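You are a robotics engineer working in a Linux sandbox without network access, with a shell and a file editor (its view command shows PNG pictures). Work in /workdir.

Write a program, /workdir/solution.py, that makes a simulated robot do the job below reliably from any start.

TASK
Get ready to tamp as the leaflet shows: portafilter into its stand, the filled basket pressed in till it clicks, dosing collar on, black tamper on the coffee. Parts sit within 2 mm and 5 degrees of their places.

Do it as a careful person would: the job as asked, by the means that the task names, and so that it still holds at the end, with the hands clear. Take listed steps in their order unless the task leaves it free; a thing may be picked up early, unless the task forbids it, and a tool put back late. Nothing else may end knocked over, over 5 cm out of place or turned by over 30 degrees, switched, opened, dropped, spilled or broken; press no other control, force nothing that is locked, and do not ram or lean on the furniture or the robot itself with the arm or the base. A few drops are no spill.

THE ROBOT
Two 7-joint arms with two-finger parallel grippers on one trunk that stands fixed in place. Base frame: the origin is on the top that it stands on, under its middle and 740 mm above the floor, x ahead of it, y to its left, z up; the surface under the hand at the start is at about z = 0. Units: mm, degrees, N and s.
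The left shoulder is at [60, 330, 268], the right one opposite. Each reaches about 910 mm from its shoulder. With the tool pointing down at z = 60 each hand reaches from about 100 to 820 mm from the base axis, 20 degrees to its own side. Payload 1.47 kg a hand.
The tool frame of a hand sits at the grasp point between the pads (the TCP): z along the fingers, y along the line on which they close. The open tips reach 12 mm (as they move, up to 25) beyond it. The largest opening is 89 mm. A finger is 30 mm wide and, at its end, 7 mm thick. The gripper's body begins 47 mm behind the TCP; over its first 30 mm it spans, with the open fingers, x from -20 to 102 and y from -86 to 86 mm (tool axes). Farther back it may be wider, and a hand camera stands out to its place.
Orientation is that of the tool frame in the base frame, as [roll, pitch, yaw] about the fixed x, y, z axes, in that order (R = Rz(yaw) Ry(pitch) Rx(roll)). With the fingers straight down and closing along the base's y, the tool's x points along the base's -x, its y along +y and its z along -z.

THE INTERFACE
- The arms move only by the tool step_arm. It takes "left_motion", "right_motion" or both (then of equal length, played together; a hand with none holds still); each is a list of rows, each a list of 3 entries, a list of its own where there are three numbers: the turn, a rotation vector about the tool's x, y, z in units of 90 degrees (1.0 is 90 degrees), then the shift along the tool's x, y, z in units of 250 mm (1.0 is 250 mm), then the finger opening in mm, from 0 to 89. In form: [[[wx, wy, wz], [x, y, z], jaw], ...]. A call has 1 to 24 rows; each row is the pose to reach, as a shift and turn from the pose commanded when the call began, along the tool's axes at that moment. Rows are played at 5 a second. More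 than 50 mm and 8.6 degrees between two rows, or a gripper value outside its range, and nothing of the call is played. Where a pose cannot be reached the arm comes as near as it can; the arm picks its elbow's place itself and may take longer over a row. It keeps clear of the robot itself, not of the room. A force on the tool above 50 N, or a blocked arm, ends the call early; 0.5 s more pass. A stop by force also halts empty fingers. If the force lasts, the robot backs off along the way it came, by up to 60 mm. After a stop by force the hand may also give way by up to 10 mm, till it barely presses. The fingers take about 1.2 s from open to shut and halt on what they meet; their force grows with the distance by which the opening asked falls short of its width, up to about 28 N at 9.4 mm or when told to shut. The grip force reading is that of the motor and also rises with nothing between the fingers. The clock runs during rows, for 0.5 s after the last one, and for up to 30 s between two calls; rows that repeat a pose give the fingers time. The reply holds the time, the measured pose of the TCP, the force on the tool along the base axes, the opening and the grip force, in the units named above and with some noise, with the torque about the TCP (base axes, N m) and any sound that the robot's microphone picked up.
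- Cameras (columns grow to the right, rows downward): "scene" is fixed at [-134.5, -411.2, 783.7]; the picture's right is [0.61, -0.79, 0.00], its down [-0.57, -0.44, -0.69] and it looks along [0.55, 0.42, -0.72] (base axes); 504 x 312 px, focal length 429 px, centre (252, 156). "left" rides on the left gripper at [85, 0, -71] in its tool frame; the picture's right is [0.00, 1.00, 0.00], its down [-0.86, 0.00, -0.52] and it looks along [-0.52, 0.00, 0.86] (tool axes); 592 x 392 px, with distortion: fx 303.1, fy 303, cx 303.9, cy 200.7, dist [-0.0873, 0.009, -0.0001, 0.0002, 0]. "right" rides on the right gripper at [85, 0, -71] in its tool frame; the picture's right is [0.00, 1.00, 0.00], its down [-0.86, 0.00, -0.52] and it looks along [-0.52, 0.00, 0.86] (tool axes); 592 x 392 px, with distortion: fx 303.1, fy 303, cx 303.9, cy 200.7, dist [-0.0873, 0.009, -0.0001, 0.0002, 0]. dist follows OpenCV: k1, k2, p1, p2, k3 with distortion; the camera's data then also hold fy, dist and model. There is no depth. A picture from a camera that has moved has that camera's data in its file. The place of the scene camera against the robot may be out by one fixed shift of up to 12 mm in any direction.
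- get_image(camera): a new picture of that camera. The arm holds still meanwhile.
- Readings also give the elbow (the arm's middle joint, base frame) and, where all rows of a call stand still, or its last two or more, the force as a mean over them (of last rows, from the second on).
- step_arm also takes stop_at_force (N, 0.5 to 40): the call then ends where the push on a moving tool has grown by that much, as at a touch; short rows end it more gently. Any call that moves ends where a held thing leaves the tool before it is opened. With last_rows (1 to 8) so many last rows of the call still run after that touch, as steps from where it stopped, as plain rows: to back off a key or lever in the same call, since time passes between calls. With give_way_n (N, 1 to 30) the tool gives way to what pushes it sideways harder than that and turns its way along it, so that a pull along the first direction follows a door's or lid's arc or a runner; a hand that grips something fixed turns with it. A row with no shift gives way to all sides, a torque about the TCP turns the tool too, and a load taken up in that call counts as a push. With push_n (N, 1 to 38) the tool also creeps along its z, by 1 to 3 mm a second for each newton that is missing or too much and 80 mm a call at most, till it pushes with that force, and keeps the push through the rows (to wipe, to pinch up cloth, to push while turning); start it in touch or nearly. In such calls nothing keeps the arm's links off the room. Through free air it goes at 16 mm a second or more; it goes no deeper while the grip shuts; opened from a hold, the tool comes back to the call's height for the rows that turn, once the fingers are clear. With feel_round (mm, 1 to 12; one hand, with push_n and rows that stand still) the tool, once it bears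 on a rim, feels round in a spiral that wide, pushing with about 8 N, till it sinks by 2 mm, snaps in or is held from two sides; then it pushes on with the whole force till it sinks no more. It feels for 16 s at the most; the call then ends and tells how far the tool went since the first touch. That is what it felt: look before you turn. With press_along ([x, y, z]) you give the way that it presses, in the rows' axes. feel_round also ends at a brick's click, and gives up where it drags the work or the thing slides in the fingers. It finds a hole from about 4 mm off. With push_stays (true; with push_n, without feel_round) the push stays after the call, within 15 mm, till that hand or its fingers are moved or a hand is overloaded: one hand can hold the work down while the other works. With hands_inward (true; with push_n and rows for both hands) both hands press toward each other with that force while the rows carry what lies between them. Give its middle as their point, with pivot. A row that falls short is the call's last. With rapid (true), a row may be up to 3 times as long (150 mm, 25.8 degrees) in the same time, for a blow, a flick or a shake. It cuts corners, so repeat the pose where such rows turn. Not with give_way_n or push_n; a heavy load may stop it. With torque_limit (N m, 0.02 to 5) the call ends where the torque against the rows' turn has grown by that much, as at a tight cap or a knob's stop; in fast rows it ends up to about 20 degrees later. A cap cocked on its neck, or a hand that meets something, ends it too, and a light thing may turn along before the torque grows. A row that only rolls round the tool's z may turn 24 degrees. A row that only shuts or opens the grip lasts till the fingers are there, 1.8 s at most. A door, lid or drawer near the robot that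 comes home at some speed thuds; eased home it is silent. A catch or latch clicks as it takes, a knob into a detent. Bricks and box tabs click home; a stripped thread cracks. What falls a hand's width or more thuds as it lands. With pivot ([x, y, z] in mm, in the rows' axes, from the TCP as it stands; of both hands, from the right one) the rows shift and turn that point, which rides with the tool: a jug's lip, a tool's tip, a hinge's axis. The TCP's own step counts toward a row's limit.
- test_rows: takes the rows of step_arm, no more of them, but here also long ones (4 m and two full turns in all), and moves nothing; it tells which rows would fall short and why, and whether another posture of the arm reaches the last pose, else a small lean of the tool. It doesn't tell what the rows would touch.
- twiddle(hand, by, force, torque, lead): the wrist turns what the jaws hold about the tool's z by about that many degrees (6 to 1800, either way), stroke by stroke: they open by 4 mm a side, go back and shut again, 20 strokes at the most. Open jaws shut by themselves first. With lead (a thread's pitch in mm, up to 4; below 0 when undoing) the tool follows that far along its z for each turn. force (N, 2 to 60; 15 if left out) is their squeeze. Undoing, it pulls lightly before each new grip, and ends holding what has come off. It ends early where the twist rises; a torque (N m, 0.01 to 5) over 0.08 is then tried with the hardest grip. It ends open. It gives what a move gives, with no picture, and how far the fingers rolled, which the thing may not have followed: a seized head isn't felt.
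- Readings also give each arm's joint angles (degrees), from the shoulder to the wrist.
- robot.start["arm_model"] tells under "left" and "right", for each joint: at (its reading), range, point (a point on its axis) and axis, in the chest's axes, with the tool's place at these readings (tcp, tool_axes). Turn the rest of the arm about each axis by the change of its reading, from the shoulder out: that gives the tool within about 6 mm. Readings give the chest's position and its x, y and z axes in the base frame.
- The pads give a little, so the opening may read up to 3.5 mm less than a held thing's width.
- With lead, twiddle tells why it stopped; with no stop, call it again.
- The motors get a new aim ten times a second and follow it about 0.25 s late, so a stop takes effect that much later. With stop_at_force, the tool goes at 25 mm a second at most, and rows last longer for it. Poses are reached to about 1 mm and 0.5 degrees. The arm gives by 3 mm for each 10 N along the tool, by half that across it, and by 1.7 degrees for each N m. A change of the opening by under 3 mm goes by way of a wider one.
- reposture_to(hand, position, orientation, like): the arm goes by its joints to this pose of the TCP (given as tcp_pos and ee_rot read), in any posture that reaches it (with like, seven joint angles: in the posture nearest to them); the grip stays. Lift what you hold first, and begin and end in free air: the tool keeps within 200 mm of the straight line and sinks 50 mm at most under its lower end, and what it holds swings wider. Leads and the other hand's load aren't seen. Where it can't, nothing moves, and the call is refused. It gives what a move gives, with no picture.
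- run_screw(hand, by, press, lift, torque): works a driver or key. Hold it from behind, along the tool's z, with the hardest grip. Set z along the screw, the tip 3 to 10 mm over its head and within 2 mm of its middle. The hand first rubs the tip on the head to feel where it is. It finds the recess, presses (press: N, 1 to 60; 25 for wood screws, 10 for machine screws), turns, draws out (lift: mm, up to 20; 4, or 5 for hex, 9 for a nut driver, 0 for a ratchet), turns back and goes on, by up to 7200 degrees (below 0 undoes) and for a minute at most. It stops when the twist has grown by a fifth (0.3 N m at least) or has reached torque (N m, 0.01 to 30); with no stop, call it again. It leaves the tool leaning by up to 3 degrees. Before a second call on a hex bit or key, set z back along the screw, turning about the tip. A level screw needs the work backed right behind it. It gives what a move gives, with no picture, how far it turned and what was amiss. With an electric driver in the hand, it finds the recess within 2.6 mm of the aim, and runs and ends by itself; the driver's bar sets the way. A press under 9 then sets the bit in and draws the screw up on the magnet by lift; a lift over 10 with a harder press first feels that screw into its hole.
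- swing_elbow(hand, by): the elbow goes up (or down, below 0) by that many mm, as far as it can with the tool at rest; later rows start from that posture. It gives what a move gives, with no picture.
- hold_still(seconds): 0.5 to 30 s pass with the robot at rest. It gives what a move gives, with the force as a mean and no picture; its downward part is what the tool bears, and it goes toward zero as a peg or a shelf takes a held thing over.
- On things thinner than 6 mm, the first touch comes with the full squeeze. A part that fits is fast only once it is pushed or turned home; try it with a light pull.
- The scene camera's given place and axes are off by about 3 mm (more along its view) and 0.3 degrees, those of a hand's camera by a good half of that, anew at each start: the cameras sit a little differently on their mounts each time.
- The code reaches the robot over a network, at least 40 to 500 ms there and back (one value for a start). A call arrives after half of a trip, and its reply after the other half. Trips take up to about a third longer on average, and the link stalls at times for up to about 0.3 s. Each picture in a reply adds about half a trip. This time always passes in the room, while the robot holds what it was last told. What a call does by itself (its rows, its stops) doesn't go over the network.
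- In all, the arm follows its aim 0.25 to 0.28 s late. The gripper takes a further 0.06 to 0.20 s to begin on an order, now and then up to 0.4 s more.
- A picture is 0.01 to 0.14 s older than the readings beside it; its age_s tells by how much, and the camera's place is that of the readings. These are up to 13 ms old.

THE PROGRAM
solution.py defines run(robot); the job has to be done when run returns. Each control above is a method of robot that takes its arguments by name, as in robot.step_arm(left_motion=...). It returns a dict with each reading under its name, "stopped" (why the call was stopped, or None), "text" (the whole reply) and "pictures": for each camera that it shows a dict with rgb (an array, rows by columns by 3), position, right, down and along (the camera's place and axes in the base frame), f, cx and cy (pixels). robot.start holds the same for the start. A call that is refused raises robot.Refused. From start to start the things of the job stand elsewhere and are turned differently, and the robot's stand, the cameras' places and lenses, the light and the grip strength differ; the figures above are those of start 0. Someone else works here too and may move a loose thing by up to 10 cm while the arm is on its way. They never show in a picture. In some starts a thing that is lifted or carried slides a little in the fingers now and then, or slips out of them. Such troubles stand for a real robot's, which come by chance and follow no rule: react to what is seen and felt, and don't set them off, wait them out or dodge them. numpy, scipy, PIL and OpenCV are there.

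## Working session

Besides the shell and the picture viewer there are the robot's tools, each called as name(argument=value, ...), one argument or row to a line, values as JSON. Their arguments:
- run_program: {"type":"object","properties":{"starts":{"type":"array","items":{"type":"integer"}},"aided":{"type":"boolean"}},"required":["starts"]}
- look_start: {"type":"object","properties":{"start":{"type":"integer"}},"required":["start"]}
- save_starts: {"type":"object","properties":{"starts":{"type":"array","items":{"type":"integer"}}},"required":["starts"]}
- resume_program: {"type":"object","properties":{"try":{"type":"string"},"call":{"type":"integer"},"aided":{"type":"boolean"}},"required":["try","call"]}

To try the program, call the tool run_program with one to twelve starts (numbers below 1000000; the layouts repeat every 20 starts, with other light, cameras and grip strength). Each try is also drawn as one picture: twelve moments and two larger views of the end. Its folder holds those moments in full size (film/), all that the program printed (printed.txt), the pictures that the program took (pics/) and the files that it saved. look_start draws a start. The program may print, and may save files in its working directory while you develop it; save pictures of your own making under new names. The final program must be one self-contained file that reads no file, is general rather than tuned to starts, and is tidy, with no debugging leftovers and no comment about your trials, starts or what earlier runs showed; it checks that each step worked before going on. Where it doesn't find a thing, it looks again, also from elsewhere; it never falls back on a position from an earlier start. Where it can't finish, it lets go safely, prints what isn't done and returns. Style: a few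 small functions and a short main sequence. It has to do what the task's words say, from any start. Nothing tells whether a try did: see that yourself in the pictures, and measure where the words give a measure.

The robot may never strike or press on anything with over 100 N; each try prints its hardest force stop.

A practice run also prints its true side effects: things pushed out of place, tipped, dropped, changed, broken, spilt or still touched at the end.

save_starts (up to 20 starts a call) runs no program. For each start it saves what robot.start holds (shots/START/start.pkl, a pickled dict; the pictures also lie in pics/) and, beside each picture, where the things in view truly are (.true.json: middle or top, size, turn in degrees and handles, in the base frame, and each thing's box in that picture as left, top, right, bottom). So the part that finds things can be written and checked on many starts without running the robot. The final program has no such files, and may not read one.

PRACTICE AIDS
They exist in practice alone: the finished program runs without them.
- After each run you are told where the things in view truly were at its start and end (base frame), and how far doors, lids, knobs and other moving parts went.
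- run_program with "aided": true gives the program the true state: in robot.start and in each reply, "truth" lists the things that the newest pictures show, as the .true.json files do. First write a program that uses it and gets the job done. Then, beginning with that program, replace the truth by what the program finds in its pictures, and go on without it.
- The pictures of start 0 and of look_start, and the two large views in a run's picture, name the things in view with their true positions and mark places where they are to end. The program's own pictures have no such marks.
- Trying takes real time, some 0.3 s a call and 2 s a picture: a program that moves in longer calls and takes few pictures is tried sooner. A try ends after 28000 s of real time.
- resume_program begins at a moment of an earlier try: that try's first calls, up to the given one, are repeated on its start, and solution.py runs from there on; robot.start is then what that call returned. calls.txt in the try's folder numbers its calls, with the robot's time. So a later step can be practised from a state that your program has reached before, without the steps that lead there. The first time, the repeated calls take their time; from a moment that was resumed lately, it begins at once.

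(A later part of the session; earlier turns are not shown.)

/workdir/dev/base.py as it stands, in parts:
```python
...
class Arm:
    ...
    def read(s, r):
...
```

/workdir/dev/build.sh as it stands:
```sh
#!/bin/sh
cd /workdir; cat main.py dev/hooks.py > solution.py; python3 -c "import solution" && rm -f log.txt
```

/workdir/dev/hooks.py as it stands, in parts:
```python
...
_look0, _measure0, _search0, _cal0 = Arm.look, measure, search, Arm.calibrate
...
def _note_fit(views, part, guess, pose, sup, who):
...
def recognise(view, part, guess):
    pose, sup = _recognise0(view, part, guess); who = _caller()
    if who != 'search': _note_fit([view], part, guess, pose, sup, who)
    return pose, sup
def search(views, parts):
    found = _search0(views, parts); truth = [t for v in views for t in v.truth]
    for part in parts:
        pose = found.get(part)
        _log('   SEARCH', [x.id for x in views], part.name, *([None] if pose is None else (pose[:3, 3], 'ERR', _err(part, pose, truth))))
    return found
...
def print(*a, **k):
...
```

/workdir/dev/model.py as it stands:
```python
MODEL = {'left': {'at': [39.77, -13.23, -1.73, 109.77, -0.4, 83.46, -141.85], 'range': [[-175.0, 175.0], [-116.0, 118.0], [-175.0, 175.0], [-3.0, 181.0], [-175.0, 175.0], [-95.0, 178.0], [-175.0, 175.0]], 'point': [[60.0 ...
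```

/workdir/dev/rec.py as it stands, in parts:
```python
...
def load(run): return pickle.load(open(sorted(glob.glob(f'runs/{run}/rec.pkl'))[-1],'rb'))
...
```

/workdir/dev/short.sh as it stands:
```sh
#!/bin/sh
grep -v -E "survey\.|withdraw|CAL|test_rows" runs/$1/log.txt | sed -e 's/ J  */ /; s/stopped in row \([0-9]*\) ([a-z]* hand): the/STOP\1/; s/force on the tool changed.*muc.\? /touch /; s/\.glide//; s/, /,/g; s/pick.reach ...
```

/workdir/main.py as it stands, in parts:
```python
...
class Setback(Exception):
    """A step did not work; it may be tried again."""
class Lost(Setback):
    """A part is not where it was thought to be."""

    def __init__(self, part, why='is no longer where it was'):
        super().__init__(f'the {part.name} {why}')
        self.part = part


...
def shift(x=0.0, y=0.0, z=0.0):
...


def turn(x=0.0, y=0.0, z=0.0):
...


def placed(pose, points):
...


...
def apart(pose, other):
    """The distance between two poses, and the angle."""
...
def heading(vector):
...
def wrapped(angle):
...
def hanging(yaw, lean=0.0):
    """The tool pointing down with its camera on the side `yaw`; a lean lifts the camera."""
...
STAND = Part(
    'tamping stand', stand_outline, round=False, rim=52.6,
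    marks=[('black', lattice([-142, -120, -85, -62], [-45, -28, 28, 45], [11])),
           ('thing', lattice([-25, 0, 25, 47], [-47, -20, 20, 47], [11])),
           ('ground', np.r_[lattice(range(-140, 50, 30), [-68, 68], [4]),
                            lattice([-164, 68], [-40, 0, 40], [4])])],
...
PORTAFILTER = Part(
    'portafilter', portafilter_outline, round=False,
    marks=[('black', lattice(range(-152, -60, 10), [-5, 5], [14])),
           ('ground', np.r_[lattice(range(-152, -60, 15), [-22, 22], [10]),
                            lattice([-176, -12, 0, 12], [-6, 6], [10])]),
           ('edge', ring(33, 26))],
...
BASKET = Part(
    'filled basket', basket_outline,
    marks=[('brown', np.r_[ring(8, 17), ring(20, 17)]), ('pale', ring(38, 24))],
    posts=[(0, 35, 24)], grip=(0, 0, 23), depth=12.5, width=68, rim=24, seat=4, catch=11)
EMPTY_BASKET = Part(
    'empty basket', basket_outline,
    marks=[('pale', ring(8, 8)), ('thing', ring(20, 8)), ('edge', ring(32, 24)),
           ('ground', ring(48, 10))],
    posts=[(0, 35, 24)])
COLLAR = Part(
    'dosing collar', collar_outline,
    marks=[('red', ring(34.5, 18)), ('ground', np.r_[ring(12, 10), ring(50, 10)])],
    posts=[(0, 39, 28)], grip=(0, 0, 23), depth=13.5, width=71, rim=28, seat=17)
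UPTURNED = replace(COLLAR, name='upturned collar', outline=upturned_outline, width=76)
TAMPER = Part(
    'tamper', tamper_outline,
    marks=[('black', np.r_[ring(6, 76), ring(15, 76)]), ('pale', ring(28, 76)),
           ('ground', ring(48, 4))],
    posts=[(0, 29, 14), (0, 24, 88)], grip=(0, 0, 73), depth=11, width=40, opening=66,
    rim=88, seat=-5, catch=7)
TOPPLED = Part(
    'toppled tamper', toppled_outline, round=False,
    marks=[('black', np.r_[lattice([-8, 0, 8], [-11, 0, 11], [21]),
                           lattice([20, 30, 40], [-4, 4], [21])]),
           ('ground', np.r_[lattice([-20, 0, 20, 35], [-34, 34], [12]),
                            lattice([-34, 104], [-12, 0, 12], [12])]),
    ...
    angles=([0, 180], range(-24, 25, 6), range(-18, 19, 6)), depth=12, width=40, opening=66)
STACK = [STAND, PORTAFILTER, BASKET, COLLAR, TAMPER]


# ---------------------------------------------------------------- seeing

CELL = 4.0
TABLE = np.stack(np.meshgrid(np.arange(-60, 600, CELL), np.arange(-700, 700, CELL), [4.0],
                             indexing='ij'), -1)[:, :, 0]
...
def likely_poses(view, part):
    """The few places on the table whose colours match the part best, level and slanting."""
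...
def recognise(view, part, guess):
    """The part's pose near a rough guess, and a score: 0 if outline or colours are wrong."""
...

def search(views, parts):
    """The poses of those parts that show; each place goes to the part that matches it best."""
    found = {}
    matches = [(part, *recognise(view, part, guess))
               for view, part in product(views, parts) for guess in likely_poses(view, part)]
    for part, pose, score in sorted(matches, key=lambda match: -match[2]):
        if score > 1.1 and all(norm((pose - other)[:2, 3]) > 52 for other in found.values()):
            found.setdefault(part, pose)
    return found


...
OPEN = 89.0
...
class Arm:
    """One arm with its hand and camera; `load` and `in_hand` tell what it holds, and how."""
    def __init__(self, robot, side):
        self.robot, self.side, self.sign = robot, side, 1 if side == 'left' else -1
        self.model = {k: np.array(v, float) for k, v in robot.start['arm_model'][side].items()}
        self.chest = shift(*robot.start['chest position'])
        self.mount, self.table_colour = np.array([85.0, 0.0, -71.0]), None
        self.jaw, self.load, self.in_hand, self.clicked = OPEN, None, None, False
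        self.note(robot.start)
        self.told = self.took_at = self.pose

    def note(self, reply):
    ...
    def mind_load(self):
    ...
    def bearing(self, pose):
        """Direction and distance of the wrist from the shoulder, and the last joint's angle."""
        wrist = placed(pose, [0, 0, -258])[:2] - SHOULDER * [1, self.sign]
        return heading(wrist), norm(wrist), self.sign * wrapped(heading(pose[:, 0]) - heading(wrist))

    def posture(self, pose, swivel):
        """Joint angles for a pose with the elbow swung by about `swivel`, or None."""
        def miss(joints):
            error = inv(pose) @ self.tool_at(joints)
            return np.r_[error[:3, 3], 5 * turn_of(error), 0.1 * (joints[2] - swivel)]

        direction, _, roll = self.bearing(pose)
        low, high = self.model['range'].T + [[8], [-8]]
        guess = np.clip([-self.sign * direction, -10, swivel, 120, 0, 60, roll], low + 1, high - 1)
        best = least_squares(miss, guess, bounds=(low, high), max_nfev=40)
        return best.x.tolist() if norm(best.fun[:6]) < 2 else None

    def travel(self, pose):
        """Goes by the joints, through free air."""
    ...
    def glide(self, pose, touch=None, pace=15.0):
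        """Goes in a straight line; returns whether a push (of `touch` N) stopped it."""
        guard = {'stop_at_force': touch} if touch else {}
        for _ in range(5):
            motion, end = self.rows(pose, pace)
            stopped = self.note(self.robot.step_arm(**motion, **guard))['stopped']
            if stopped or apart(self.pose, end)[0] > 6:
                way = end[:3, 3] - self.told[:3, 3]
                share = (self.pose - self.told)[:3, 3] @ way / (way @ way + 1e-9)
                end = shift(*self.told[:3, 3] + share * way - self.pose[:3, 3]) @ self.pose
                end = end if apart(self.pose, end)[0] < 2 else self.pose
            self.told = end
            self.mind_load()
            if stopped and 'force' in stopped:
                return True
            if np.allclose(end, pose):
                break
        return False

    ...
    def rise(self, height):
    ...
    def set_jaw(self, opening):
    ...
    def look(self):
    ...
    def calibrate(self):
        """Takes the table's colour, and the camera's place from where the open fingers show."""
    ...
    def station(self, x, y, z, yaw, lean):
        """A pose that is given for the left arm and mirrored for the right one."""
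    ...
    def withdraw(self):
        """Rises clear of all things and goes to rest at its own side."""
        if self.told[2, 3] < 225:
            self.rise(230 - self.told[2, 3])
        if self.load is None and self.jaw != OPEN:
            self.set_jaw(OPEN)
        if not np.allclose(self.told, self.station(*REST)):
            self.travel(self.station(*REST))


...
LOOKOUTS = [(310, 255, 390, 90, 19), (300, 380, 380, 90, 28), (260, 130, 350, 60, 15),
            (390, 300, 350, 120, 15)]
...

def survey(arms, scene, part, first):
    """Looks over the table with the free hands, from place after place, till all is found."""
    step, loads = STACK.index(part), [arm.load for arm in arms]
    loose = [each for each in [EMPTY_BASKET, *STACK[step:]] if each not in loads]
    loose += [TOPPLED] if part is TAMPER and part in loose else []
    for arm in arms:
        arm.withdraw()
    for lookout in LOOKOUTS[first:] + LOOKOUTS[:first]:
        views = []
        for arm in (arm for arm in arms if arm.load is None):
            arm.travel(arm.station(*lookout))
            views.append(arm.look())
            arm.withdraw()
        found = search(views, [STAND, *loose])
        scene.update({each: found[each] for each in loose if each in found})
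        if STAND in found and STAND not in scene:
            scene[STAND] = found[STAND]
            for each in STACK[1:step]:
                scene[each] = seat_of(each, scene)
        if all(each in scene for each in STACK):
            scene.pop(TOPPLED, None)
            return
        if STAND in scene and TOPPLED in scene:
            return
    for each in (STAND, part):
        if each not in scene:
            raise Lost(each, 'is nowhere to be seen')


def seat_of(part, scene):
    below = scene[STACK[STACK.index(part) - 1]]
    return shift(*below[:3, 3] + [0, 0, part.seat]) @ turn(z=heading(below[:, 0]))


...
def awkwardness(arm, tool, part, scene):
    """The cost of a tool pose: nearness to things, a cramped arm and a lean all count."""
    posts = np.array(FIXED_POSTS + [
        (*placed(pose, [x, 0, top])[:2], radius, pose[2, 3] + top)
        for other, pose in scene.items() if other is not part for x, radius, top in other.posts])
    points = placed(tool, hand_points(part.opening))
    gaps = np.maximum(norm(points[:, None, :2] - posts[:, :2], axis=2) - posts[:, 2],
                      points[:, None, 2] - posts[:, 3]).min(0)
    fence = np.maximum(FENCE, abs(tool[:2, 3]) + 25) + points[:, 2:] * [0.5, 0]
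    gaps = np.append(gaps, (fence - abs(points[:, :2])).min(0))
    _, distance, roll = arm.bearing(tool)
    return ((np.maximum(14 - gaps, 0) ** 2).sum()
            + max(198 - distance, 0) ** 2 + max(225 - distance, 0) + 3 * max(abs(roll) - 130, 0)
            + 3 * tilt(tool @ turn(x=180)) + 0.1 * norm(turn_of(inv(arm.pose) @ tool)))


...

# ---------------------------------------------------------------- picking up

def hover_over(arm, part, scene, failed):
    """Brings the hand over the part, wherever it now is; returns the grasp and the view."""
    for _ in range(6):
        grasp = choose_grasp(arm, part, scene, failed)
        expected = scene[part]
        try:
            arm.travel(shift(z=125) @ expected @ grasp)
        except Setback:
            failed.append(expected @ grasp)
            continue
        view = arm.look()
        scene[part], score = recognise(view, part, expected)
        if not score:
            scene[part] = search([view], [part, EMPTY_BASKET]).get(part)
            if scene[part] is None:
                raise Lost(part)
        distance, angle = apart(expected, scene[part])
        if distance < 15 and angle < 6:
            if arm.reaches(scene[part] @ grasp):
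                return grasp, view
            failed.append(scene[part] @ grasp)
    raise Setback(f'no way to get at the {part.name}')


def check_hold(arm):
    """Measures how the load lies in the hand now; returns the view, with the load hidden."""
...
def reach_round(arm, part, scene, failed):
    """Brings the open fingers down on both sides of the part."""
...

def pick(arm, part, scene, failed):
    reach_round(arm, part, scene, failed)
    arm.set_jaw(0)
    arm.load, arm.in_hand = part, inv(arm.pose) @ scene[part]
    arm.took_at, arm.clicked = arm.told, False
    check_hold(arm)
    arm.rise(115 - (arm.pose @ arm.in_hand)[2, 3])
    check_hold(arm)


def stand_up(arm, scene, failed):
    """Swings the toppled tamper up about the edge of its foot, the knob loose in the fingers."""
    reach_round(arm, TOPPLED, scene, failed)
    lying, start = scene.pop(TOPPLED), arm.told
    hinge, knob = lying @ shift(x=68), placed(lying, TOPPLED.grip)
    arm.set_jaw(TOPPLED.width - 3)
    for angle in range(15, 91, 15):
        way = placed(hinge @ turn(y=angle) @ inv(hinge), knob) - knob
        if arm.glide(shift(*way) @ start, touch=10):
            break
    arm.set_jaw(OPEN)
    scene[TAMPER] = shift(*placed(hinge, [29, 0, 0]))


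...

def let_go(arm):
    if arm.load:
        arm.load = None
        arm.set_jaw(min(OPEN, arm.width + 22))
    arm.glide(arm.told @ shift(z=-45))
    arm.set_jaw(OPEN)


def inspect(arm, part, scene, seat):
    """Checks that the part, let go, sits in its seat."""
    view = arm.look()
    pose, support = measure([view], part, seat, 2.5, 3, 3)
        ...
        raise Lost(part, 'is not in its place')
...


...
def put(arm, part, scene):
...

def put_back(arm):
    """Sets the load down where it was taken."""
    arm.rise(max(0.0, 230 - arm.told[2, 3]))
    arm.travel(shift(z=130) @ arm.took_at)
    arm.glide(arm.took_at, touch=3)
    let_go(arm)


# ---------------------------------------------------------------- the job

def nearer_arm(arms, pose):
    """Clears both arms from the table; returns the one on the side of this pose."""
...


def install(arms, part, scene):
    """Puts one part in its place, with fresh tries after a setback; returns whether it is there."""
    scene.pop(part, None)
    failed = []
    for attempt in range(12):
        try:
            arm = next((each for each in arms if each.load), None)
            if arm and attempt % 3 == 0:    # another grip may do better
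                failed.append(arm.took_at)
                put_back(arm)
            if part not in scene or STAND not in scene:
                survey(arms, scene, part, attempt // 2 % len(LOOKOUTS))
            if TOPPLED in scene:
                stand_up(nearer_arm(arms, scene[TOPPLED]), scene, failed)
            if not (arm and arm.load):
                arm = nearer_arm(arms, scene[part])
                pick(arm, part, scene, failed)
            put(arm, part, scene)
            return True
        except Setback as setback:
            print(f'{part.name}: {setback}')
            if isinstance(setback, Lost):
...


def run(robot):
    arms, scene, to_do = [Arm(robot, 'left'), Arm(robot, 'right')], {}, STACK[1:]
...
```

```bash
cd /workdir; grep -h "FIT hover_over" runs/0{18,21,23}_*/log.txt | awk '{for(i=1;i<=NF;i++) if($i ~ /^[01]\.[0-9][0-9]$/){print $4,$i; break}}' | awk '$2>0' | sort -k2 -n | head -6 | tr '\n' ';'; cat > dev/t_ho.py <<'E'
import sys,pickle; sys.path.insert(0,'.')
from main import *
np.set_printoptions(precision=0,suppress=True,linewidth=170)
class Rb: start=pickle.load(open('shots/0/start.pkl','rb'))
L,R=Arm(Rb,'left'),Arm(Rb,'right')
for giver,taker in ((R,L),(L,R)):
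    g=shift(370,150,180)@hanging(0)@turn(x=90*giver.sign)
    print(giver.side,'z',g[:3,2],[np.array(giver.posture(g,s) or [0]) for s in (0,-30,30)])
    for lean in (-28,0,16):
        ih=inv(shift(*COLLAR.grip)@hanging(40,lean)@shift(z=-13.5))
        c=g@ih@shift(z=28)@turn(x=180)
        up=heading((inv(c))[:,2])
        t=c@shift(*COLLAR.grip)@hanging(up)@shift(z=-13.5)
        for back in (70,0):
            print('  ',lean,back,(t@shift(z=-back))[:3,3],10*t[:3,2],[np.array(taker.posture(t@shift(z=-back),s) or [0]) for s in (0,-30,30)])
E
python3 dev/t_ho.py
```

```text
dosing 1.16;dosing 1.17;dosing 1.19;dosing 1.19;dosing 1.19;dosing 1.20;right z [ 0. -1. -0.] [array([0]), array([0]), array([0])]
   -28 70 [418.  47. 180.] [-5.  9.  0.] [array([0]), array([0]), array([0])]
   -28 0 [385. 109. 180.] [-5.  9.  0.] [array([  21.,   77.,   58.,   53.,  -45.,  164., -167.]), array([ 65.,  65., -30.,  63., -16., 140., 141.]), array([  21.,   77.,   58.,   53.,  -45.,  164., -167.])]
   0 70 [370.  35. 180.] [ 0. 10.  0.] [array([0]), array([ -78., -108.,   80.,   69.,   19.,  125.,   87.]), array([0])]
   0 0 [370. 105. 180.] [ 0. 10.  0.] [array([  16.,   81.,   77.,   79.,  -65.,  169., -167.]), array([ -68., -108.,   87.,   92.,   17.,  111.,   87.]), array([0])]
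   16 70 [342.  39. 180.] [ 3. 10.  0.] [array([0]), array([ -57., -108.,   87.,   92.,   17.,  106.,   87.]), array([0])]
   16 0 [361. 106. 180.] [ 3. 10.  0.] [array([0]), array([ 92.,  42., -30., 106., -37., 108., 143.]), array([0])]
left z [ 0.  1. -0.] [array([ 57.,  40.,  -0., 100., -41., 123.,  65.]), array([ 82.,  44., -30., 102., -31., 113.,  53.]), array([ 33.,  45.,  30.,  97., -48., 134.,  76.])]
   -28 70 [418. 253. 180.] [-5. -9.  0.] [array([0]), array([0]), array([0])]
   -28 0 [385. 191. 180.] [-5. -9.  0.] [array([0]), array([0]), array([0])]
   0 70 [370. 265. 180.] [ -0. -10.   0.] [array([0]), array([0]), array([0])]
   0 0 [370. 195. 180.] [ -0. -10.   0.] [array([0]), array([0]), array([0])]
   16 70 [342. 261. 180.] [  3. -10.   0.] [array([0]), array([0]), array([0])]
   16 0 [361. 194. 180.] [  3. -10.   0.] [array([0]), array([0]), array([0])]
```

```bash
cd /workdir; sed -i 's/turn(x=90\*giver.sign)/turn(x=-90*giver.sign)/' dev/t_ho.py; python3 dev/t_ho.py
```

```text
right z [ 0.  1. -0.] [array([ 39.,  20.,  -0., 134., 127.,  74., -70.]), array([ 69.,  22., -30., 136., 131.,  82., -64.]), array([ 10.,  23.,  30., 133., 122.,  66., -75.])]
   -28 70 [418. 253. 180.] [-5. -9.  0.] [array([  94., -108.,  -94.,  115.,  -18.,   90.,  -86.]), array([0]), array([  94., -108.,  -94.,  115.,  -18.,   90.,  -86.])]
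   -28 0 [385. 191. 180.] [-5. -9.  0.] [array([  92., -108.,  -98.,  127.,  -20.,   79.,  -85.]), array([0]), array([ -41.,   31.,   30.,  123.,   46.,  100., -149.])]
   0 70 [370. 265. 180.] [ -0. -10.   0.] [array([0]), array([0]), array([  96.,  -80., -114.,  119., -167.,  -60.,   60.])]
   0 0 [370. 195. 180.] [ -0. -10.   0.] [array([0]), array([0]), array([ -50.,   51.,   30.,  131., -123.,  -72.,   14.])]
   16 70 [342. 261. 180.] [  3. -10.   0.] [array([  52.,  -42.,  -97.,  162.,   45.,   64., -145.]), array([0]), array([  52.,  -42.,  -97.,  162.,   45.,   64., -145.])]
   16 0 [361. 194. 180.] [  3. -10.   0.] [array([  64.,  -49.,  -94.,  165.,   58.,   48., -150.]), array([0]), array([ -60.,   48.,   30.,  149., -109.,  -65.,   -4.])]
left z [ 0. -1. -0.] [array([-13.,  10.,  -0., 150.,  78.,  94., -71.]), array([ 17.,  12., -30., 150.,  80., 100., -72.]), array([-43.,  12.,  30., 150.,  75.,  89., -70.])]
   -28 70 [418.  47. 180.] [-5.  9.  0.] [array([  10.,   64.,   14.,   82., -107.,  -87.,   36.]), array([0]), array([  -1.,   68.,   30.,   81., -120.,  -78.,   41.])]
   -28 0 [385. 109. 180.] [-5.  9.  0.] [array([ 22.,  62.,   6.,  85., -95., -87.,  33.]), array([-14., 103.,  92.,  78., 167., -54.,  89.]), array([   6.,   67.,   30.,   84., -113.,  -73.,   38.])]
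   0 70 [370.  35. 180.] [ 0. 10.  0.] [array([-51., 102.,  81., 124., 167., -16.,  88.]), array([-51., 102.,  81., 124., 166., -16.,  89.]), array([-11.,  50.,  30., 135., -80., -68.,  -5.])]
   0 0 [370. 105. 180.] [ 0. 10.  0.] [array([-41.,  87.,  87., 132., 103.,   4., 167.]), array([-41.,  87.,  87., 132., 103.,   5., 167.]), array([  1.,  52.,  30., 129., -69., -67.,  -5.])]
   16 70 [342.  39. 180.] [ 3. 10.  0.] [array([-53.,  38.,  81., 156., 131.,  51., 167.]), array([-53.,  38.,  81., 156., 131.,  51., 167.]), array([  0.,  46.,  30., 153., -48., -83., -25.])]
   16 0 [361. 106. 180.] [ 3. 10.  0.] [array([-30.,  36.,  71., 145., 140.,  53., 167.]), array([-30.,  36.,  71., 145., 140.,  53., 167.]), array([0])]
```

```bash
cd /workdir; sed -i 's/hanging(up)/hanging(up+180)/; s/370,150,180/380,150,200/; s/(-28,0,16)/(-28,-12,0,16,24)/' dev/t_ho.py; python3 dev/t_ho.py | cut -c1-150
```

```text
right z [ 0.  1. -0.] [array([ 39.,  18.,  -0., 134., 125.,  72., -67.]), array([ 68.,  20., -30., 134., 129.,  79., -62.]), array([ 10.,  20.,  30., 
   -28 70 [428. 253. 200.] [-5. -9.  0.] [array([-19.,  33.,   0., 108.,  50., 117.,  29.]), array([  6.,  37., -30., 107.,  57., 129.,  21.]), array(
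   -28 0 [395. 191. 200.] [-5. -9.  0.] [array([ 129.,  -81., -113.,   96., -167.,  -78., -114.]), array([ 129.,  -81., -113.,   96., -167.,  -78., -1
   -12 70 [401. 263. 200.] [ -2. -10.   0.] [array([ -47.,   55.,   30.,  108., -136.,  -87., -148.]), array([  1.,  25., -30., 125.,  61., 118.,  20.
   -12 0 [387. 194. 200.] [ -2. -10.   0.] [array([ -31.,   47.,   18.,  118., -123.,  -87., -160.]), array([ 11.,  19., -30., 134.,  67., 111.,  22.]
   0 70 [380. 265. 200.] [  0. -10.   0.] [array([-32.,  13.,   0., 140.,  61., 104.,  23.]), array([ -3.,  16., -30., 139.,  64., 110.,  20.]), array
   0 0 [380. 195. 200.] [  0. -10.   0.] [array([-21.,   9.,   0., 146.,  71.,  99.,  23.]), array([-121.,  -80.,   91.,  146.,  108.,  170.,   22.]),
   16 70 [352. 261. 200.] [  3. -10.   0.] [array([  77.,  -81., -111.,  136., -167.,  -45., -120.]), array([ -9.,   1., -30., 157.,  69.,  99.,  20.]
   16 0 [371. 194. 200.] [  3. -10.   0.] [array([ -81.,   60.,   51.,  146., -123.,  -48., -167.]), array([  7.,  -2., -30., 161.,  83.,  91.,  21.])
   24 70 [339. 256. 200.] [ 4. -9.  0.] [array([ -96.,   55.,   47.,  151., -130.,  -52., -167.]), array([  67.,  -82., -112.,  145., -167.,  -37., -1
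   24 0 [367. 192. 200.] [ 4. -9.  0.] [array([ -96.,   72.,   56.,  152., -128.,  -32., -167.]), array([ -96.,   72.,   56.,  152., -128.,  -32., -16
left z [ 0. -1. -0.] [array([-13.,   7.,  -0., 149.,  78.,  95., -67.]), array([ 17.,   8., -30., 149.,  80.,  99., -67.]), array([-43.,   8.,  30., 1
   -28 70 [428.  47. 200.] [-5.  9.  0.] [array([   9.,   63.,   15.,   80., -108.,  -87., -140.]), array([ 163.,  -89., -106.,   73., -167.,  -64., -
   -28 0 [395. 109. 200.] [-5.  9.  0.] [array([  21.,   61.,    7.,   83.,  -96.,  -87., -143.]), array([  21.,   61.,    7.,   83.,  -96.,  -87., -1
   -12 70 [401.  37. 200.] [-2. 10.  0.] [array([  16.,   48.,    2.,  113.,  -86.,  -87., -161.]), array([  16.,   48.,    2.,  113.,  -86.,  -87., -
   -12 0 [387. 106. 200.] [-2. 10.  0.] [array([  26.,   49.,   -0.,  110.,  -77.,  -85., -160.]), array([  29.,   49.,   -4.,  110.,  -75.,  -87., -1
   0 70 [380.  35. 200.] [-0. 10.  0.] [array([0]), array([0]), array([0])]
   0 0 [380. 105. 200.] [-0. 10.  0.] [array([0]), array([0]), array([0])]
   16 70 [352.  39. 200.] [ 3. 10.  0.] [array([0]), array([0]), array([0])]
   16 0 [371. 106. 200.] [ 3. 10.  0.] [array([0]), array([0]), array([0])]
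   24 70 [339.  44. 200.] [4. 9. 0.] [array([0]), array([0]), array([0])]
   24 0 [367. 108. 200.] [4. 9. 0.] [array([0]), array([0]), array([0])]
```

```bash
cd /workdir; python3 - <<'E'
s=open('main.py').read()
def rep(a,b,n=1):
    global s
    assert s.count(a)==n,(s.count(a),a)
    s=s.replace(a,b)
rep('''        return heading(wrist), norm(wrist), self.sign * wrapped(heading(pose[:, 0]) - heading(wrist))
''','''        camera = pose[:2, 0] + pose[2, 0] * pose[:2, 2] / (1 - pose[2, 2])    # once levelled
        return heading(wrist), norm(wrist), self.sign * wrapped(heading(camera) - heading(wrist))
''')
open('main.py','w').write(s)
E
python3 dev/t_ho.py | cut -c1-150
```

```text
right z [ 0.  1. -0.] [array([ 39.,  18.,  -0., 134., 125.,  72., -67.]), array([ 68.,  20., -30., 134., 129.,  79., -62.]), array([ 10.,  20.,  30., 
   -28 70 [428. 253. 200.] [-5. -9.  0.] [array([-19.,  33.,  -0., 108.,  50., 117.,  29.]), array([  6.,  37., -30., 107.,  57., 129.,  21.]), array(
   -28 0 [395. 191. 200.] [-5. -9.  0.] [array([-13.,  26.,  -0., 120.,  54., 111.,  27.]), array([ 14.,  30., -30., 119.,  60., 122.,  21.]), array([
   -12 70 [401. 263. 200.] [ -2. -10.   0.] [array([-27.,  22.,  -0., 127.,  56., 109.,  26.]), array([  1.,  25., -30., 125.,  61., 118.,  20.]), arr
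   -12 0 [387. 194. 200.] [ -2. -10.   0.] [array([-18.,  17.,  -0., 135.,  63., 104.,  25.]), array([ 11.,  19., -30., 134.,  67., 111.,  22.]), arra
   0 70 [380. 265. 200.] [  0. -10.   0.] [array([-32.,  13.,  -0., 140.,  61., 104.,  23.]), array([ -3.,  16., -30., 139.,  64., 110.,  20.]), array
   0 0 [380. 195. 200.] [  0. -10.   0.] [array([-21.,   9.,  -0., 146.,  71.,  99.,  23.]), array([  9.,  11., -30., 146.,  73., 103.,  22.]), array(
   16 70 [352. 261. 200.] [  3. -10.   0.] [array([-39.,   1.,  -0., 157.,  68.,  98.,  20.]), array([ -9.,   1., -30., 157.,  69.,  99.,  20.]), arra
   16 0 [371. 194. 200.] [  3. -10.   0.] [array([-23.,  -2.,  -0., 161.,  83.,  93.,  21.]), array([  7.,  -2., -30., 161.,  83.,  91.,  21.]), array
   24 70 [339. 256. 200.] [ 4. -9.  0.] [array([-42.,  -7.,  -0., 166.,  73.,  96.,  19.]), array([-13.,  -8., -30., 167.,  71.,  93.,  20.]), array([
   24 0 [367. 192. 200.] [ 4. -9.  0.] [array([-23.,  -9.,   0., 169.,  91.,  90.,  20.]), array([  7., -10., -30., 169.,  89.,  85.,  20.]), array([-
left z [ 0. -1. -0.] [array([-13.,   7.,  -0., 149.,  78.,  95., -67.]), array([ 17.,   8., -30., 149.,  80.,  99., -67.]), array([-43.,   8.,  30., 1
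   -28 70 [428.  47. 200.] [-5.  9.  0.] [array([ 17.,  32.,  -0., 112.,  81.,  96.,  36.]), array([ 43.,  36., -30., 112.,  92., 110.,  35.]), array(
   -28 0 [395. 109. 200.] [-5.  9.  0.] [array([ 26.,  31.,  -0., 114.,  88.,  91.,  36.]), array([ 52.,  34., -30., 114.,  98., 104.,  36.]), array([
   -12 70 [401.  37. 200.] [-2. 10.  0.] [array([ 18.,  19.,  -0., 133.,  96.,  87.,  29.]), array([ 47.,  21., -30., 133., 101.,  96.,  30.]), array(
   -12 0 [387. 106. 200.] [-2. 10.  0.] [array([ 29.,  20.,  -0., 130., 105.,  82.,  29.]), array([ 57.,  23., -30., 130., 110.,  91.,  31.]), array([
   0 70 [380.  35. 200.] [-0. 10.  0.] [array([ 22.,   9.,  -0., 146., 110.,  81.,  23.]), array([ 52.,  11., -30., 146., 112.,  86.,  25.]), array([ 
   0 0 [380. 105. 200.] [-0. 10.  0.] [array([ 33.,  14.,   0., 139., 120.,  76.,  23.]), array([ 62.,  16., -30., 140., 123.,  82.,  26.]), array([  
   16 70 [352.  39. 200.] [ 3. 10.  0.] [array([ 34.,  -1.,  -0., 159., 138.,  73.,  15.]), array([ 64.,  -1., -30., 159., 137.,  73.,  14.]), array([
   16 0 [371. 106. 200.] [ 3. 10.  0.] [array([ 42.,   7.,  -0., 148., 146.,  69.,  14.]), array([ 72.,   8., -30., 148., 147.,  71.,  17.]), array([ 
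   24 70 [339.  44. 200.] [4. 9. 0.] [array([ 144.,  -92., -109.,  164.,  -21.,  -63.,   93.]), array([ 138., -108., -105.,  165.,  -10.,  -59.,   74.
   24 0 [367. 108. 200.] [4. 9. 0.] [array([ 26.,  40.,  21., 144., -23., -86., 167.]), array([ 153., -108.,  -99.,  152.,   -9.,  -59.,   76.]), arra
```

```bash
cd /workdir; python3 - <<'E'
s=open('main.py').read()
def rep(a,b,n=1):
    global s
    assert s.count(a)==n,(s.count(a),a)
    s=s.replace(a,b)
def between(a,b,new):
    global s
    i=s.index(a); j=s.index(b,i); s=s[:i]+new+s[j:]
rep('''STACK = [STAND, PORTAFILTER, BASKET, COLLAR, TAMPER]
''','''STACK = [STAND, PORTAFILTER, BASKET, COLLAR, TAMPER]


def forms(part):
    """The part itself, and how else it may lie after a fall."""
    return next((pair for pair in ([COLLAR, UPTURNED], [TAMPER, TOPPLED]) if part in pair), [part])
''')
between('def search(views','    for part, pose, score in sorted','''def search(views, parts, guess=None):
    """The poses of those parts that show; each place goes to the part that matches it best."""
    found = {}
    matches = [(part, *recognise(view, part, pose)) for view, part in product(views, parts)
               for pose in (likely_poses(view, part) if guess is None else [guess])]
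''')
rep('''        guess = np.clip([-self.sign''','''        low[5] = -10    # the wrist stays unflipped
        guess = np.clip([-self.sign''')
rep('''            if np.allclose(end, pose):
''','''            if max(apart(end, pose)) < 0.2:
''')
rep('''        self.jaw, self.load, self.in_hand, self.clicked = OPEN, None, None, False
        self.note(robot.start)
        self.told = self.took_at = self.pose
''','''        self.jaw, self.clicked = OPEN, False
        self.load = self.in_hand = self.taken_from = None
        self.note(robot.start)
        self.told = self.pose
''')
rep('''        if self.load is None and self.jaw != OPEN:''','''        if self.load is None and self.jaw < OPEN:''')
between('def survey(','def seat_of','''def lying_as(part, scene):
    return next((form for form in forms(part) if form in scene), None)


def survey(arms, scene, part, first):
    """Looks over the table with both hands, from place after place, till all is found."""
    step = STACK.index(part)
    loose = [EMPTY_BASKET, *forms(part), *STACK[step + 1:]]
    for arm in arms:
        arm.withdraw()
    for lookout in LOOKOUTS[first:] + LOOKOUTS[:first]:
        views = []
        for arm in arms:
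            arm.travel(arm.station(*lookout))
            views.append(arm.look())
            arm.withdraw()
        found = search(views, [STAND, *loose])
        scene.update({each: found[each] for each in loose if each in found})
        if STAND in found and STAND not in scene:
            scene[STAND] = found[STAND]
            for each in STACK[1:step]:
                scene[each] = seat_of(each, scene)
        if all(lying_as(each, scene) for each in STACK):
            return
    for each in (STAND, part):
        if not lying_as(each, scene):
            raise Lost(each, 'is nowhere to be seen')


''')
between('''        scene[part], score = recognise(view''','''        distance, angle = apart(expected''','''        del scene[part]
        scene.update(search([view], forms(part), expected)
                     or search([view], [EMPTY_BASKET, *forms(part)]))
        if part not in scene:
            raise Lost(part)
''')
rep("why='is no longer where it was'","why='is not where it was expected'")
rep("max(198 - distance, 0)","max(204 - distance, 0)")
between('def pick(arm','def stand_up','''def grip(arm, part, pose):
    arm.set_jaw(0)
    arm.load, arm.in_hand, arm.clicked = part, inv(arm.pose) @ pose, False
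    arm.mind_load()


def lift(arm):
    """Raises the load till it passes over all things on the table."""
    arm.rise(max(0.0, CARRY_HEIGHT - (arm.pose @ arm.in_hand)[2, 3]))


def let_go(arm):
    if arm.load:
        arm.load = None
        arm.set_jaw(min(OPEN, arm.width + 22))
    arm.glide(arm.told @ shift(z=-45))
    arm.set_jaw(OPEN)


def pick(arm, part, scene, failed):
    reach_round(arm, part, scene, failed)
    arm.taken_from = scene[part]
    grip(arm, part, scene[part])
    check_hold(arm)
    lift(arm)
    check_hold(arm)


''')
rep('''    scene[TAMPER] = shift(*placed(hinge, [29, 0, 0]))
''','''    arm.rise(120)
    scene[TAMPER] = shift(*placed(hinge, [29, 0, 0]))


def turn_over(giver, taker, scene, failed):
    """Passes the upturned collar to the other hand, which thus gets it by its top."""
    pick(giver, UPTURNED, scene, failed)
    giver.travel(shift(*MEETING_POINT) @ hanging(0) @ turn(x=-90 * giver.sign))
    check_hold(giver)
    collar = giver.pose @ giver.in_hand @ shift(z=COLLAR.rim) @ turn(x=180)
    tool = collar @ shift(*COLLAR.grip) @ hanging(heading(-collar[2])) @ shift(z=-COLLAR.depth)
    taker.travel(tool @ shift(z=-70))
    if taker.glide(tool, touch=5):
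        raise Setback('the hands do not meet right')
    taker.taken_from = scene[COLLAR] = scene.pop(UPTURNED)
    grip(taker, COLLAR, collar)
    let_go(giver)
    giver.withdraw()
    check_hold(taker)


def fetch(arms, part, scene, failed):
    """Gets the part into a hand, the right way up; returns that arm."""
    for arm in arms:
        arm.withdraw()
    form = lying_as(part, scene)
    arm, other = arms if scene[form][1, 3] > 0 else arms[::-1]
    if form is UPTURNED:
        turn_over(arm, other, scene, failed)
        return other
    if form is TOPPLED:
        stand_up(arm, scene, failed)
    pick(arm, part, scene, failed)
    return arm
''')
rep('''# ---------------------------------------------------------------- picking up

''','''# ---------------------------------------------------------------- picking up

CARRY_HEIGHT = 115.0
MEETING_POINT = (380, 150, 200)


''')
i=s.rindex('def let_go(arm):'); j=s.index('def inspect(',i); s=s[:i]+s[j:]
between('def put_back(arm)','# ---------------------------------------------------------------- the job','''def put_back(arm):
    """Sets the load down where it was taken."""
    tool = arm.taken_from @ inv(arm.in_hand)
    if apart(arm.told, tool)[0] > 10:
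        lift(arm)
        arm.travel(shift(z=CARRY_HEIGHT) @ tool)
        arm.glide(shift(z=-2) @ tool, touch=3)
    let_go(arm)


''')
between('def nearer_arm','def run(robot)','''def install(arms, part, scene):
    """Puts one part in its place, with fresh tries after a setback; returns whether it is there."""
    scene.pop(part, None)
    failed = []    # tool poses that did not lead to success
    for attempt in range(12):
        try:
            for arm in (arm for arm in arms if arm.load):
                failed.append(arm.taken_from @ inv(arm.in_hand))
                put_back(arm)
            if STAND not in scene or not lying_as(part, scene):
                survey(arms, scene, part, attempt // 2 % len(LOOKOUTS))
            put(fetch(arms, part, scene, failed), part, scene)
            return True
        except Setback as setback:
            print(f'{part.name}: {setback}')
            if isinstance(setback, Lost):
                scene.pop(setback.part, None)
    return False


''')
open('main.py','w').write(s)
h=open('dev/hooks.py').read()
h=h.replace('''def search(views, parts):
    found = _search0(views, parts);''','''def search(views, parts, guess=None):
    found = _search0(views, parts, guess);''').replace('''    if who != 'search': _note_fit([view]''','''    if 'hover_over' in [f.name for f in _tb.extract_stack()] and sup: who = 'hover_over'
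    if who != 'search': _note_fit([view]''').replace('''    for part in parts:
        pose = found''','''    for part in parts if guess is None else []:
        pose = found''')
open('dev/hooks.py','w').write(h)
E
cat > dev/e5.py <<'E'

def run(robot):
    robot.start.setdefault('arm_model', MODEL)
    arms, scene = [Arm(robot, 'left'), Arm(robot, 'right')], {}
    for arm in arms:
        arm.jaw = 88.0; arm.withdraw(); arm.calibrate()
    print(install(arms, COLLAR, scene))
    for arm in arms: arm.withdraw()
E
cat main.py dev/model.py dev/e5.py dev/hooks.py > solution.py; python3 -c "import solution"; rm -f log.txt; cat dev/t_s2.py
```

```text
import os; os.environ['OMP_NUM_THREADS']=os.environ['OPENBLAS_NUM_THREADS']='1'
import sys; sys.path.insert(0,'dev')
from rec import *
import main
from multiprocessing import Pool
cv2.setNumThreads(1)
def job(run):
    R=pickle.load(open(run+'/rec.pkl','rb')); out=[]; S=[]
    for i,r in enumerate(R[:-1]):
        if r['who']=='survey' and R[i+1]['who']=='survey' and r['side']=='left' and R[i+1]['side']=='right':
            rr=R[i:i+2]; T={p:next((t for t in (true(r,p) for r in rr) if t),None) for p in PARTS.values()}
            parts=[p for p in PARTS.values() if p is STAND or T[p] is None or T[p]['foot_top_z'][0]<30]
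            M=[]; r0=main.recognise
            def rec(v,p,g):
                o=r0(v,p,g); M.append((p,*o)); return o
            main.recognise=rec; f=search([view(r) for r in rr],parts); main.recognise=r0
            for p,pose,sc in M:
                if sc and T[p] and p in f: S.append((p.name,bool(norm(err(pose,T[p])[:3])<20),pose is f[p],sc))
            for p in parts:
                if T[p] is None: 
                    if p in f: out.append(f'{run} {i} {p.name} found but no truth {f[p][:3,3]}')
                    continue
                if p not in f: out.append(f"{run} {i} {p.name} MISSED {T[p]['centre']} {T[p]['tilt']}")
                elif norm(err(f[p],T[p])[:3])>8: out.append(f"{run} {i} {p.name} ERR {err(f[p],T[p])} {T[p]['centre']} {T[p]['tilt']}")
    return out,S
if __name__=='__main__':
    runs=[r for a in sys.argv[1:] for r in sorted(glob.glob('runs/'+a)) if os.path.exists(r+'/rec.pkl')]
    S=[]
    with Pool(os.cpu_count()) as P:
        for out,s in P.imap(job,runs):
            S+=s
            for l in out: print(l)
    for k in sorted({s[:3] for s in S}):
        a=[s[3] for s in S if s[:3]==k]; print(k,len(a),np.round(100*np.percentile(a,[0,10,50,90,100])))
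```

resume_program(
  try="runs/023_start58",
  call=148,
  aided=true,
)

```text
start 58: the program ran to its end; ended at 394 s after 70 calls; force stops 0; side effects: none; picture: runs/024_start58/film.png
truly, at the start (base frame, mm): tamping stand middle [351.0, 10.0, 28.0], turned -91.0 degrees; bottomless portafilter middle [260.0, 335.0, 19.0], turned -9.0 degrees; dosing collar middle [223.0, -328.0, 18.0], turned -132.0 degrees; black tamper middle [470.0, -276.0, 52.0], turned -44.0 degrees; tamping leaflet middle [609.0, 24.0, 133.0], turned -88.0 degrees; tamping fittings board middle [359.0, -193.0, 4.0], turned -89.0 degrees; empty filter basket middle [298.0, -142.0, 20.0], turned -89.0 degrees; tamping parts board middle [347.0, 220.0, 4.0], turned -88.0 degrees
truly, at the end (base frame, mm): tamping stand middle [351.0, 10.0, 28.0], turned -91.0 degrees; bottomless portafilter middle [333.0, 10.0, 53.0], turned -91.0 degrees; dosing collar middle [399.0, 9.0, 75.0], turned -106.0 degrees; black tamper middle [470.0, -276.0, 52.0], turned -44.0 degrees; filled coffee basket middle [399.0, 9.0, 56.0], turned -63.0 degrees; green t-shirt middle [252.0, 633.0, 44.0], its own corners (two of the hem, then the upper outer ends) [[244.0, 727.0, 4.0], [271.0, 623.0, 2.0], [123.0, 714.0, 12.0], [312.0, 702.0, 1.0]], the middle of its top edge [220.0, 523.0, 4.0], 12% lying open; tamping parts board middle [347.0, 220.0, 4.0], turned -88.0 degrees; tamping fittings board middle [359.0, -193.0, 4.0], turned -89.0 degrees
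True
```

```bash
cd /workdir; dev/short.sh 024_start58 | grep -v -E "SEARCH.*(stand|basket|tamper)" | cut -c1-165 | head -60; grep -h "withdraw" runs/024_start58/log.txt | grep turn_over | cut -c1-170
```

```text
   SEARCH [0,1] dosing collar None
   SEARCH [0,1] upturned collar [ 151.7 -422.4    2.8] ERR None
17 301.1 hover_over.travel r [155.2,-425.3,162.9] [179.6,20.3,-45.4] F [-0.3,0.2,0.3] w 88.7 [-45,-51,0,166,0,86,1]  
   FIT hover_over [2] dosing collar 1.12 [ 151.  -423.     1.1] tilt 0.7 moved [2.  0.4] ERR [  -0.8    0.9    1.1    0.  -179.3]
   FIT hover_over [2] upturned collar 1.37 [ 151.2 -423.1   -1.6] tilt 0.8 moved [4.5 0.3] ERR None
21 308.2 descend r [164.5,-435.1,69.9] [179.5,20.6,-45.2] F [-0.8,-0.1,0.3] w 88.7 
   FIT reach_round [3] upturned collar 0.69 [ 152.3 -424.     0.2] tilt 0.2 moved [2.3 0.8] ERR None
   FIT reach_round [2,3] upturned collar 0.60 [ 151.4 -423.1   -0.9] tilt 0.2 moved [0.8 0.6] ERR None
24 312.6 descend r [154.1,-426.0,34.6] [-179.9,20.4,-45.0] F [-0.5,-0.8,0.5] w 88.7 
25 314.9 pick.grip.set_jaw r [154.4,-426.2,35.0] [-180.0,20.4,-45.0] F [-0.7,-0.1,0.9] w 77.4 
   FIT check_hold [4] upturned collar 0.46 [ 152.3 -423.7    0.1] tilt 0.8 moved [1.5 1. ] ERR None
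28 319.3 pick.lift.rise r [154.6,-426.2,149.7] [-180.0,20.3,-45.0] F [-0.1,0.4,-0.3] w 76.3 
   FIT check_hold [5] upturned collar 0.55 [ 153.3 -425.   115. ] tilt 0.6 moved [1.8 1.2] ERR None
31 324.1 turn_over.travel.carry r [279.3,-298.7,162.1] [-145.8,18.5,-14.3] F [1.3,-0.9,-0.7] w 76.3 
32 326.8 turn_over.travel.carry r [357.5,-146.5,174.1] [-118.5,9.5,2.4] F [-0.5,0.0,-0.9] w 76.3 
33 329.3 turn_over.travel.carry r [394.4,6.8,188.2] [-99.7,2.1,5.4] F [0.2,0.6,0.2] w 76.3 
34 331.8 turn_over.travel.carry r [379.8,149.8,199.7] [-90.0,0.1,-0.1] F [0.0,-0.2,-0.7] w 76.3 
35 333.3 fetch.turn_over.travel r [379.6,150.3,200.0] [-90.1,0.0,-0.1] F [0.3,-0.2,-0.5] w 76.3 [37,17,2,134,125,72,-67]  
   FIT check_hold [6] upturned collar 0.60 [390.8 186.3 199.2] tilt 88.5 moved [3.5 1.7] ERR None
38 337.7 fetch.turn_over.travel l [417.5,259.9,197.1] [4.2,88.7,-105.9] F [-0.2,-0.1,-0.1] w 88.8 [-24,29,1,116,53,114,27]  
39 341.5 fetch.turn_over l [393.0,195.3,199.7] [3.6,88.7,-106.4] F [0.0,0.5,0.1] w 88.8 
40 343.7 turn_over.grip.set_jaw l [394.1,195.0,199.6] [3.8,88.7,-106.2] F [0.1,0.1,-0.4] w 72.0 
41 345.2 turn_over.let_go.set_jaw r [379.4,150.2,199.8] [-90.1,0.0,-0.1] F [0.9,0.0,-0.2] w 88.9 
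42 346.9 fetch.turn_over.let_go r [380.4,105.5,199.9] [-90.1,0.0,-0.1] F [-0.9,0.2,0.4] w 88.9 
43 348.0 turn_over.let_go.set_jaw r [380.3,105.4,199.6] [-90.1,0.1,-0.1] F [0.5,-0.1,0.2] w 88.9 
   FIT check_hold [7] dosing collar 0.76 [381.8 160.1 199.3] tilt 91.5 moved [0.9 0.8] ERR [ 0.5  0.2 -0.1  0.   0.5]
48 357.4 aim.travel.carry l [357.8,151.4,191.7] [-134.5,59.1,97.1] F [0.7,-0.3,0.1] w 72.0 
49 359.5 aim.travel.carry l [356.1,120.3,186.3] [-143.5,30.1,81.4] F [0.8,-1.0,-0.3] w 72.0 
50 361.4 aim.travel.carry l [377.3,59.9,179.4] [-158.9,8.2,73.2] F [0.7,-0.2,0.4] w 72.0 
51 363.4 aim.travel.carry l [378.1,-46.7,172.7] [179.8,-0.4,71.1] F [0.3,0.6,0.1] w 72.0 
52 365.0 put.aim.travel l [379.1,-44.7,172.0] [179.9,-0.3,71.2] F [1.8,0.8,-0.1] w 72.0 [46,8,4,117,-1,55,122]  
   FIT check_hold [8] dosing collar 0.70 [379.8 -43.6 135.6] tilt 0.6 moved [0.4 0.5] ERR [ 0.7  0.4  0.6  0.  -0.4]
   FIT aim [8] filled basket 0.76 [399.5   9.2  43.9] tilt 0.0 moved [4. 0.] ERR [ 1.5  0.2 -0.1  0.   0. ]
55 371.0 put.lower l [398.6,8.4,136.9] [-179.7,0.0,71.1] F [0.3,0.1,-0.5] w 72.0 
56 372.9 put.lower l [399.0,8.4,111.6] [-179.7,0.0,71.1] F [0.8,0.5,0.5] w 72.0 
   FIT check_hold [9] dosing collar 0.63 [399.6   9.7  75.3] tilt 0.2 moved [0.1 0. ] ERR [0.6 0.7 1.3 0.  0.2]
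59 376.1 put.lower l [399.0,8.4,111.9] [-179.7,0.0,71.1] F [0.6,0.5,-0.6] w 72.0 
60 379.7 put.lower l [398.8,8.1,98.3] [-179.7,0.0,71.1] F [0.1,-0.2,0.1] w 72.0 STOP14 touch 
61 381.3 put.lower l [398.9,8.0,98.2] [-179.5,-0.1,71.1] F [-0.1,0.0,0.7] w 72.0 STOP3 touch 
   FIT check_hold [10] dosing collar 0.59 [399.4   9.3  61.7] tilt 0.1 moved [0.1 0.1] ERR [0.4 0.3 0.7 0.  0.1]
64 384.8 put.let_go.set_jaw l [398.9,8.0,98.2] [-179.5,-0.1,71.1] F [-0.5,0.4,-0.6] w 88.9 
65 386.3 put.let_go l [399.8,8.5,144.1] [-179.6,0.0,71.1] F [0.7,-0.2,-0.1] w 88.9 
66 387.4 put.let_go.set_jaw l [399.8,8.5,143.7] [-179.5,-0.1,71.1] F [0.0,-0.3,0.2] w 88.9 
   FIT inspect [11] dosing collar 0.65 [399.4   9.5  62.5] tilt 0.5 moved [1.6 0.5] ERR [0.4 0.4 1.5 0.  0.5]
!!! True
44 349.3 turn_over.withdraw.rise.glide r [380.0, 105.1, 229.9] [-90.1, 0.1, -0.1] F [0.6, -0.6, 0.7] w 88.9 J   
45 353.1 fetch.turn_over.withdraw.travel r [329.9, -479.9, 339.9] [179.9, -15.0, -89.9] F [-0.4, -0.2, 1.3] w 88.9 J [-19, -38, 0, 134, -14, 80, 73]  
```

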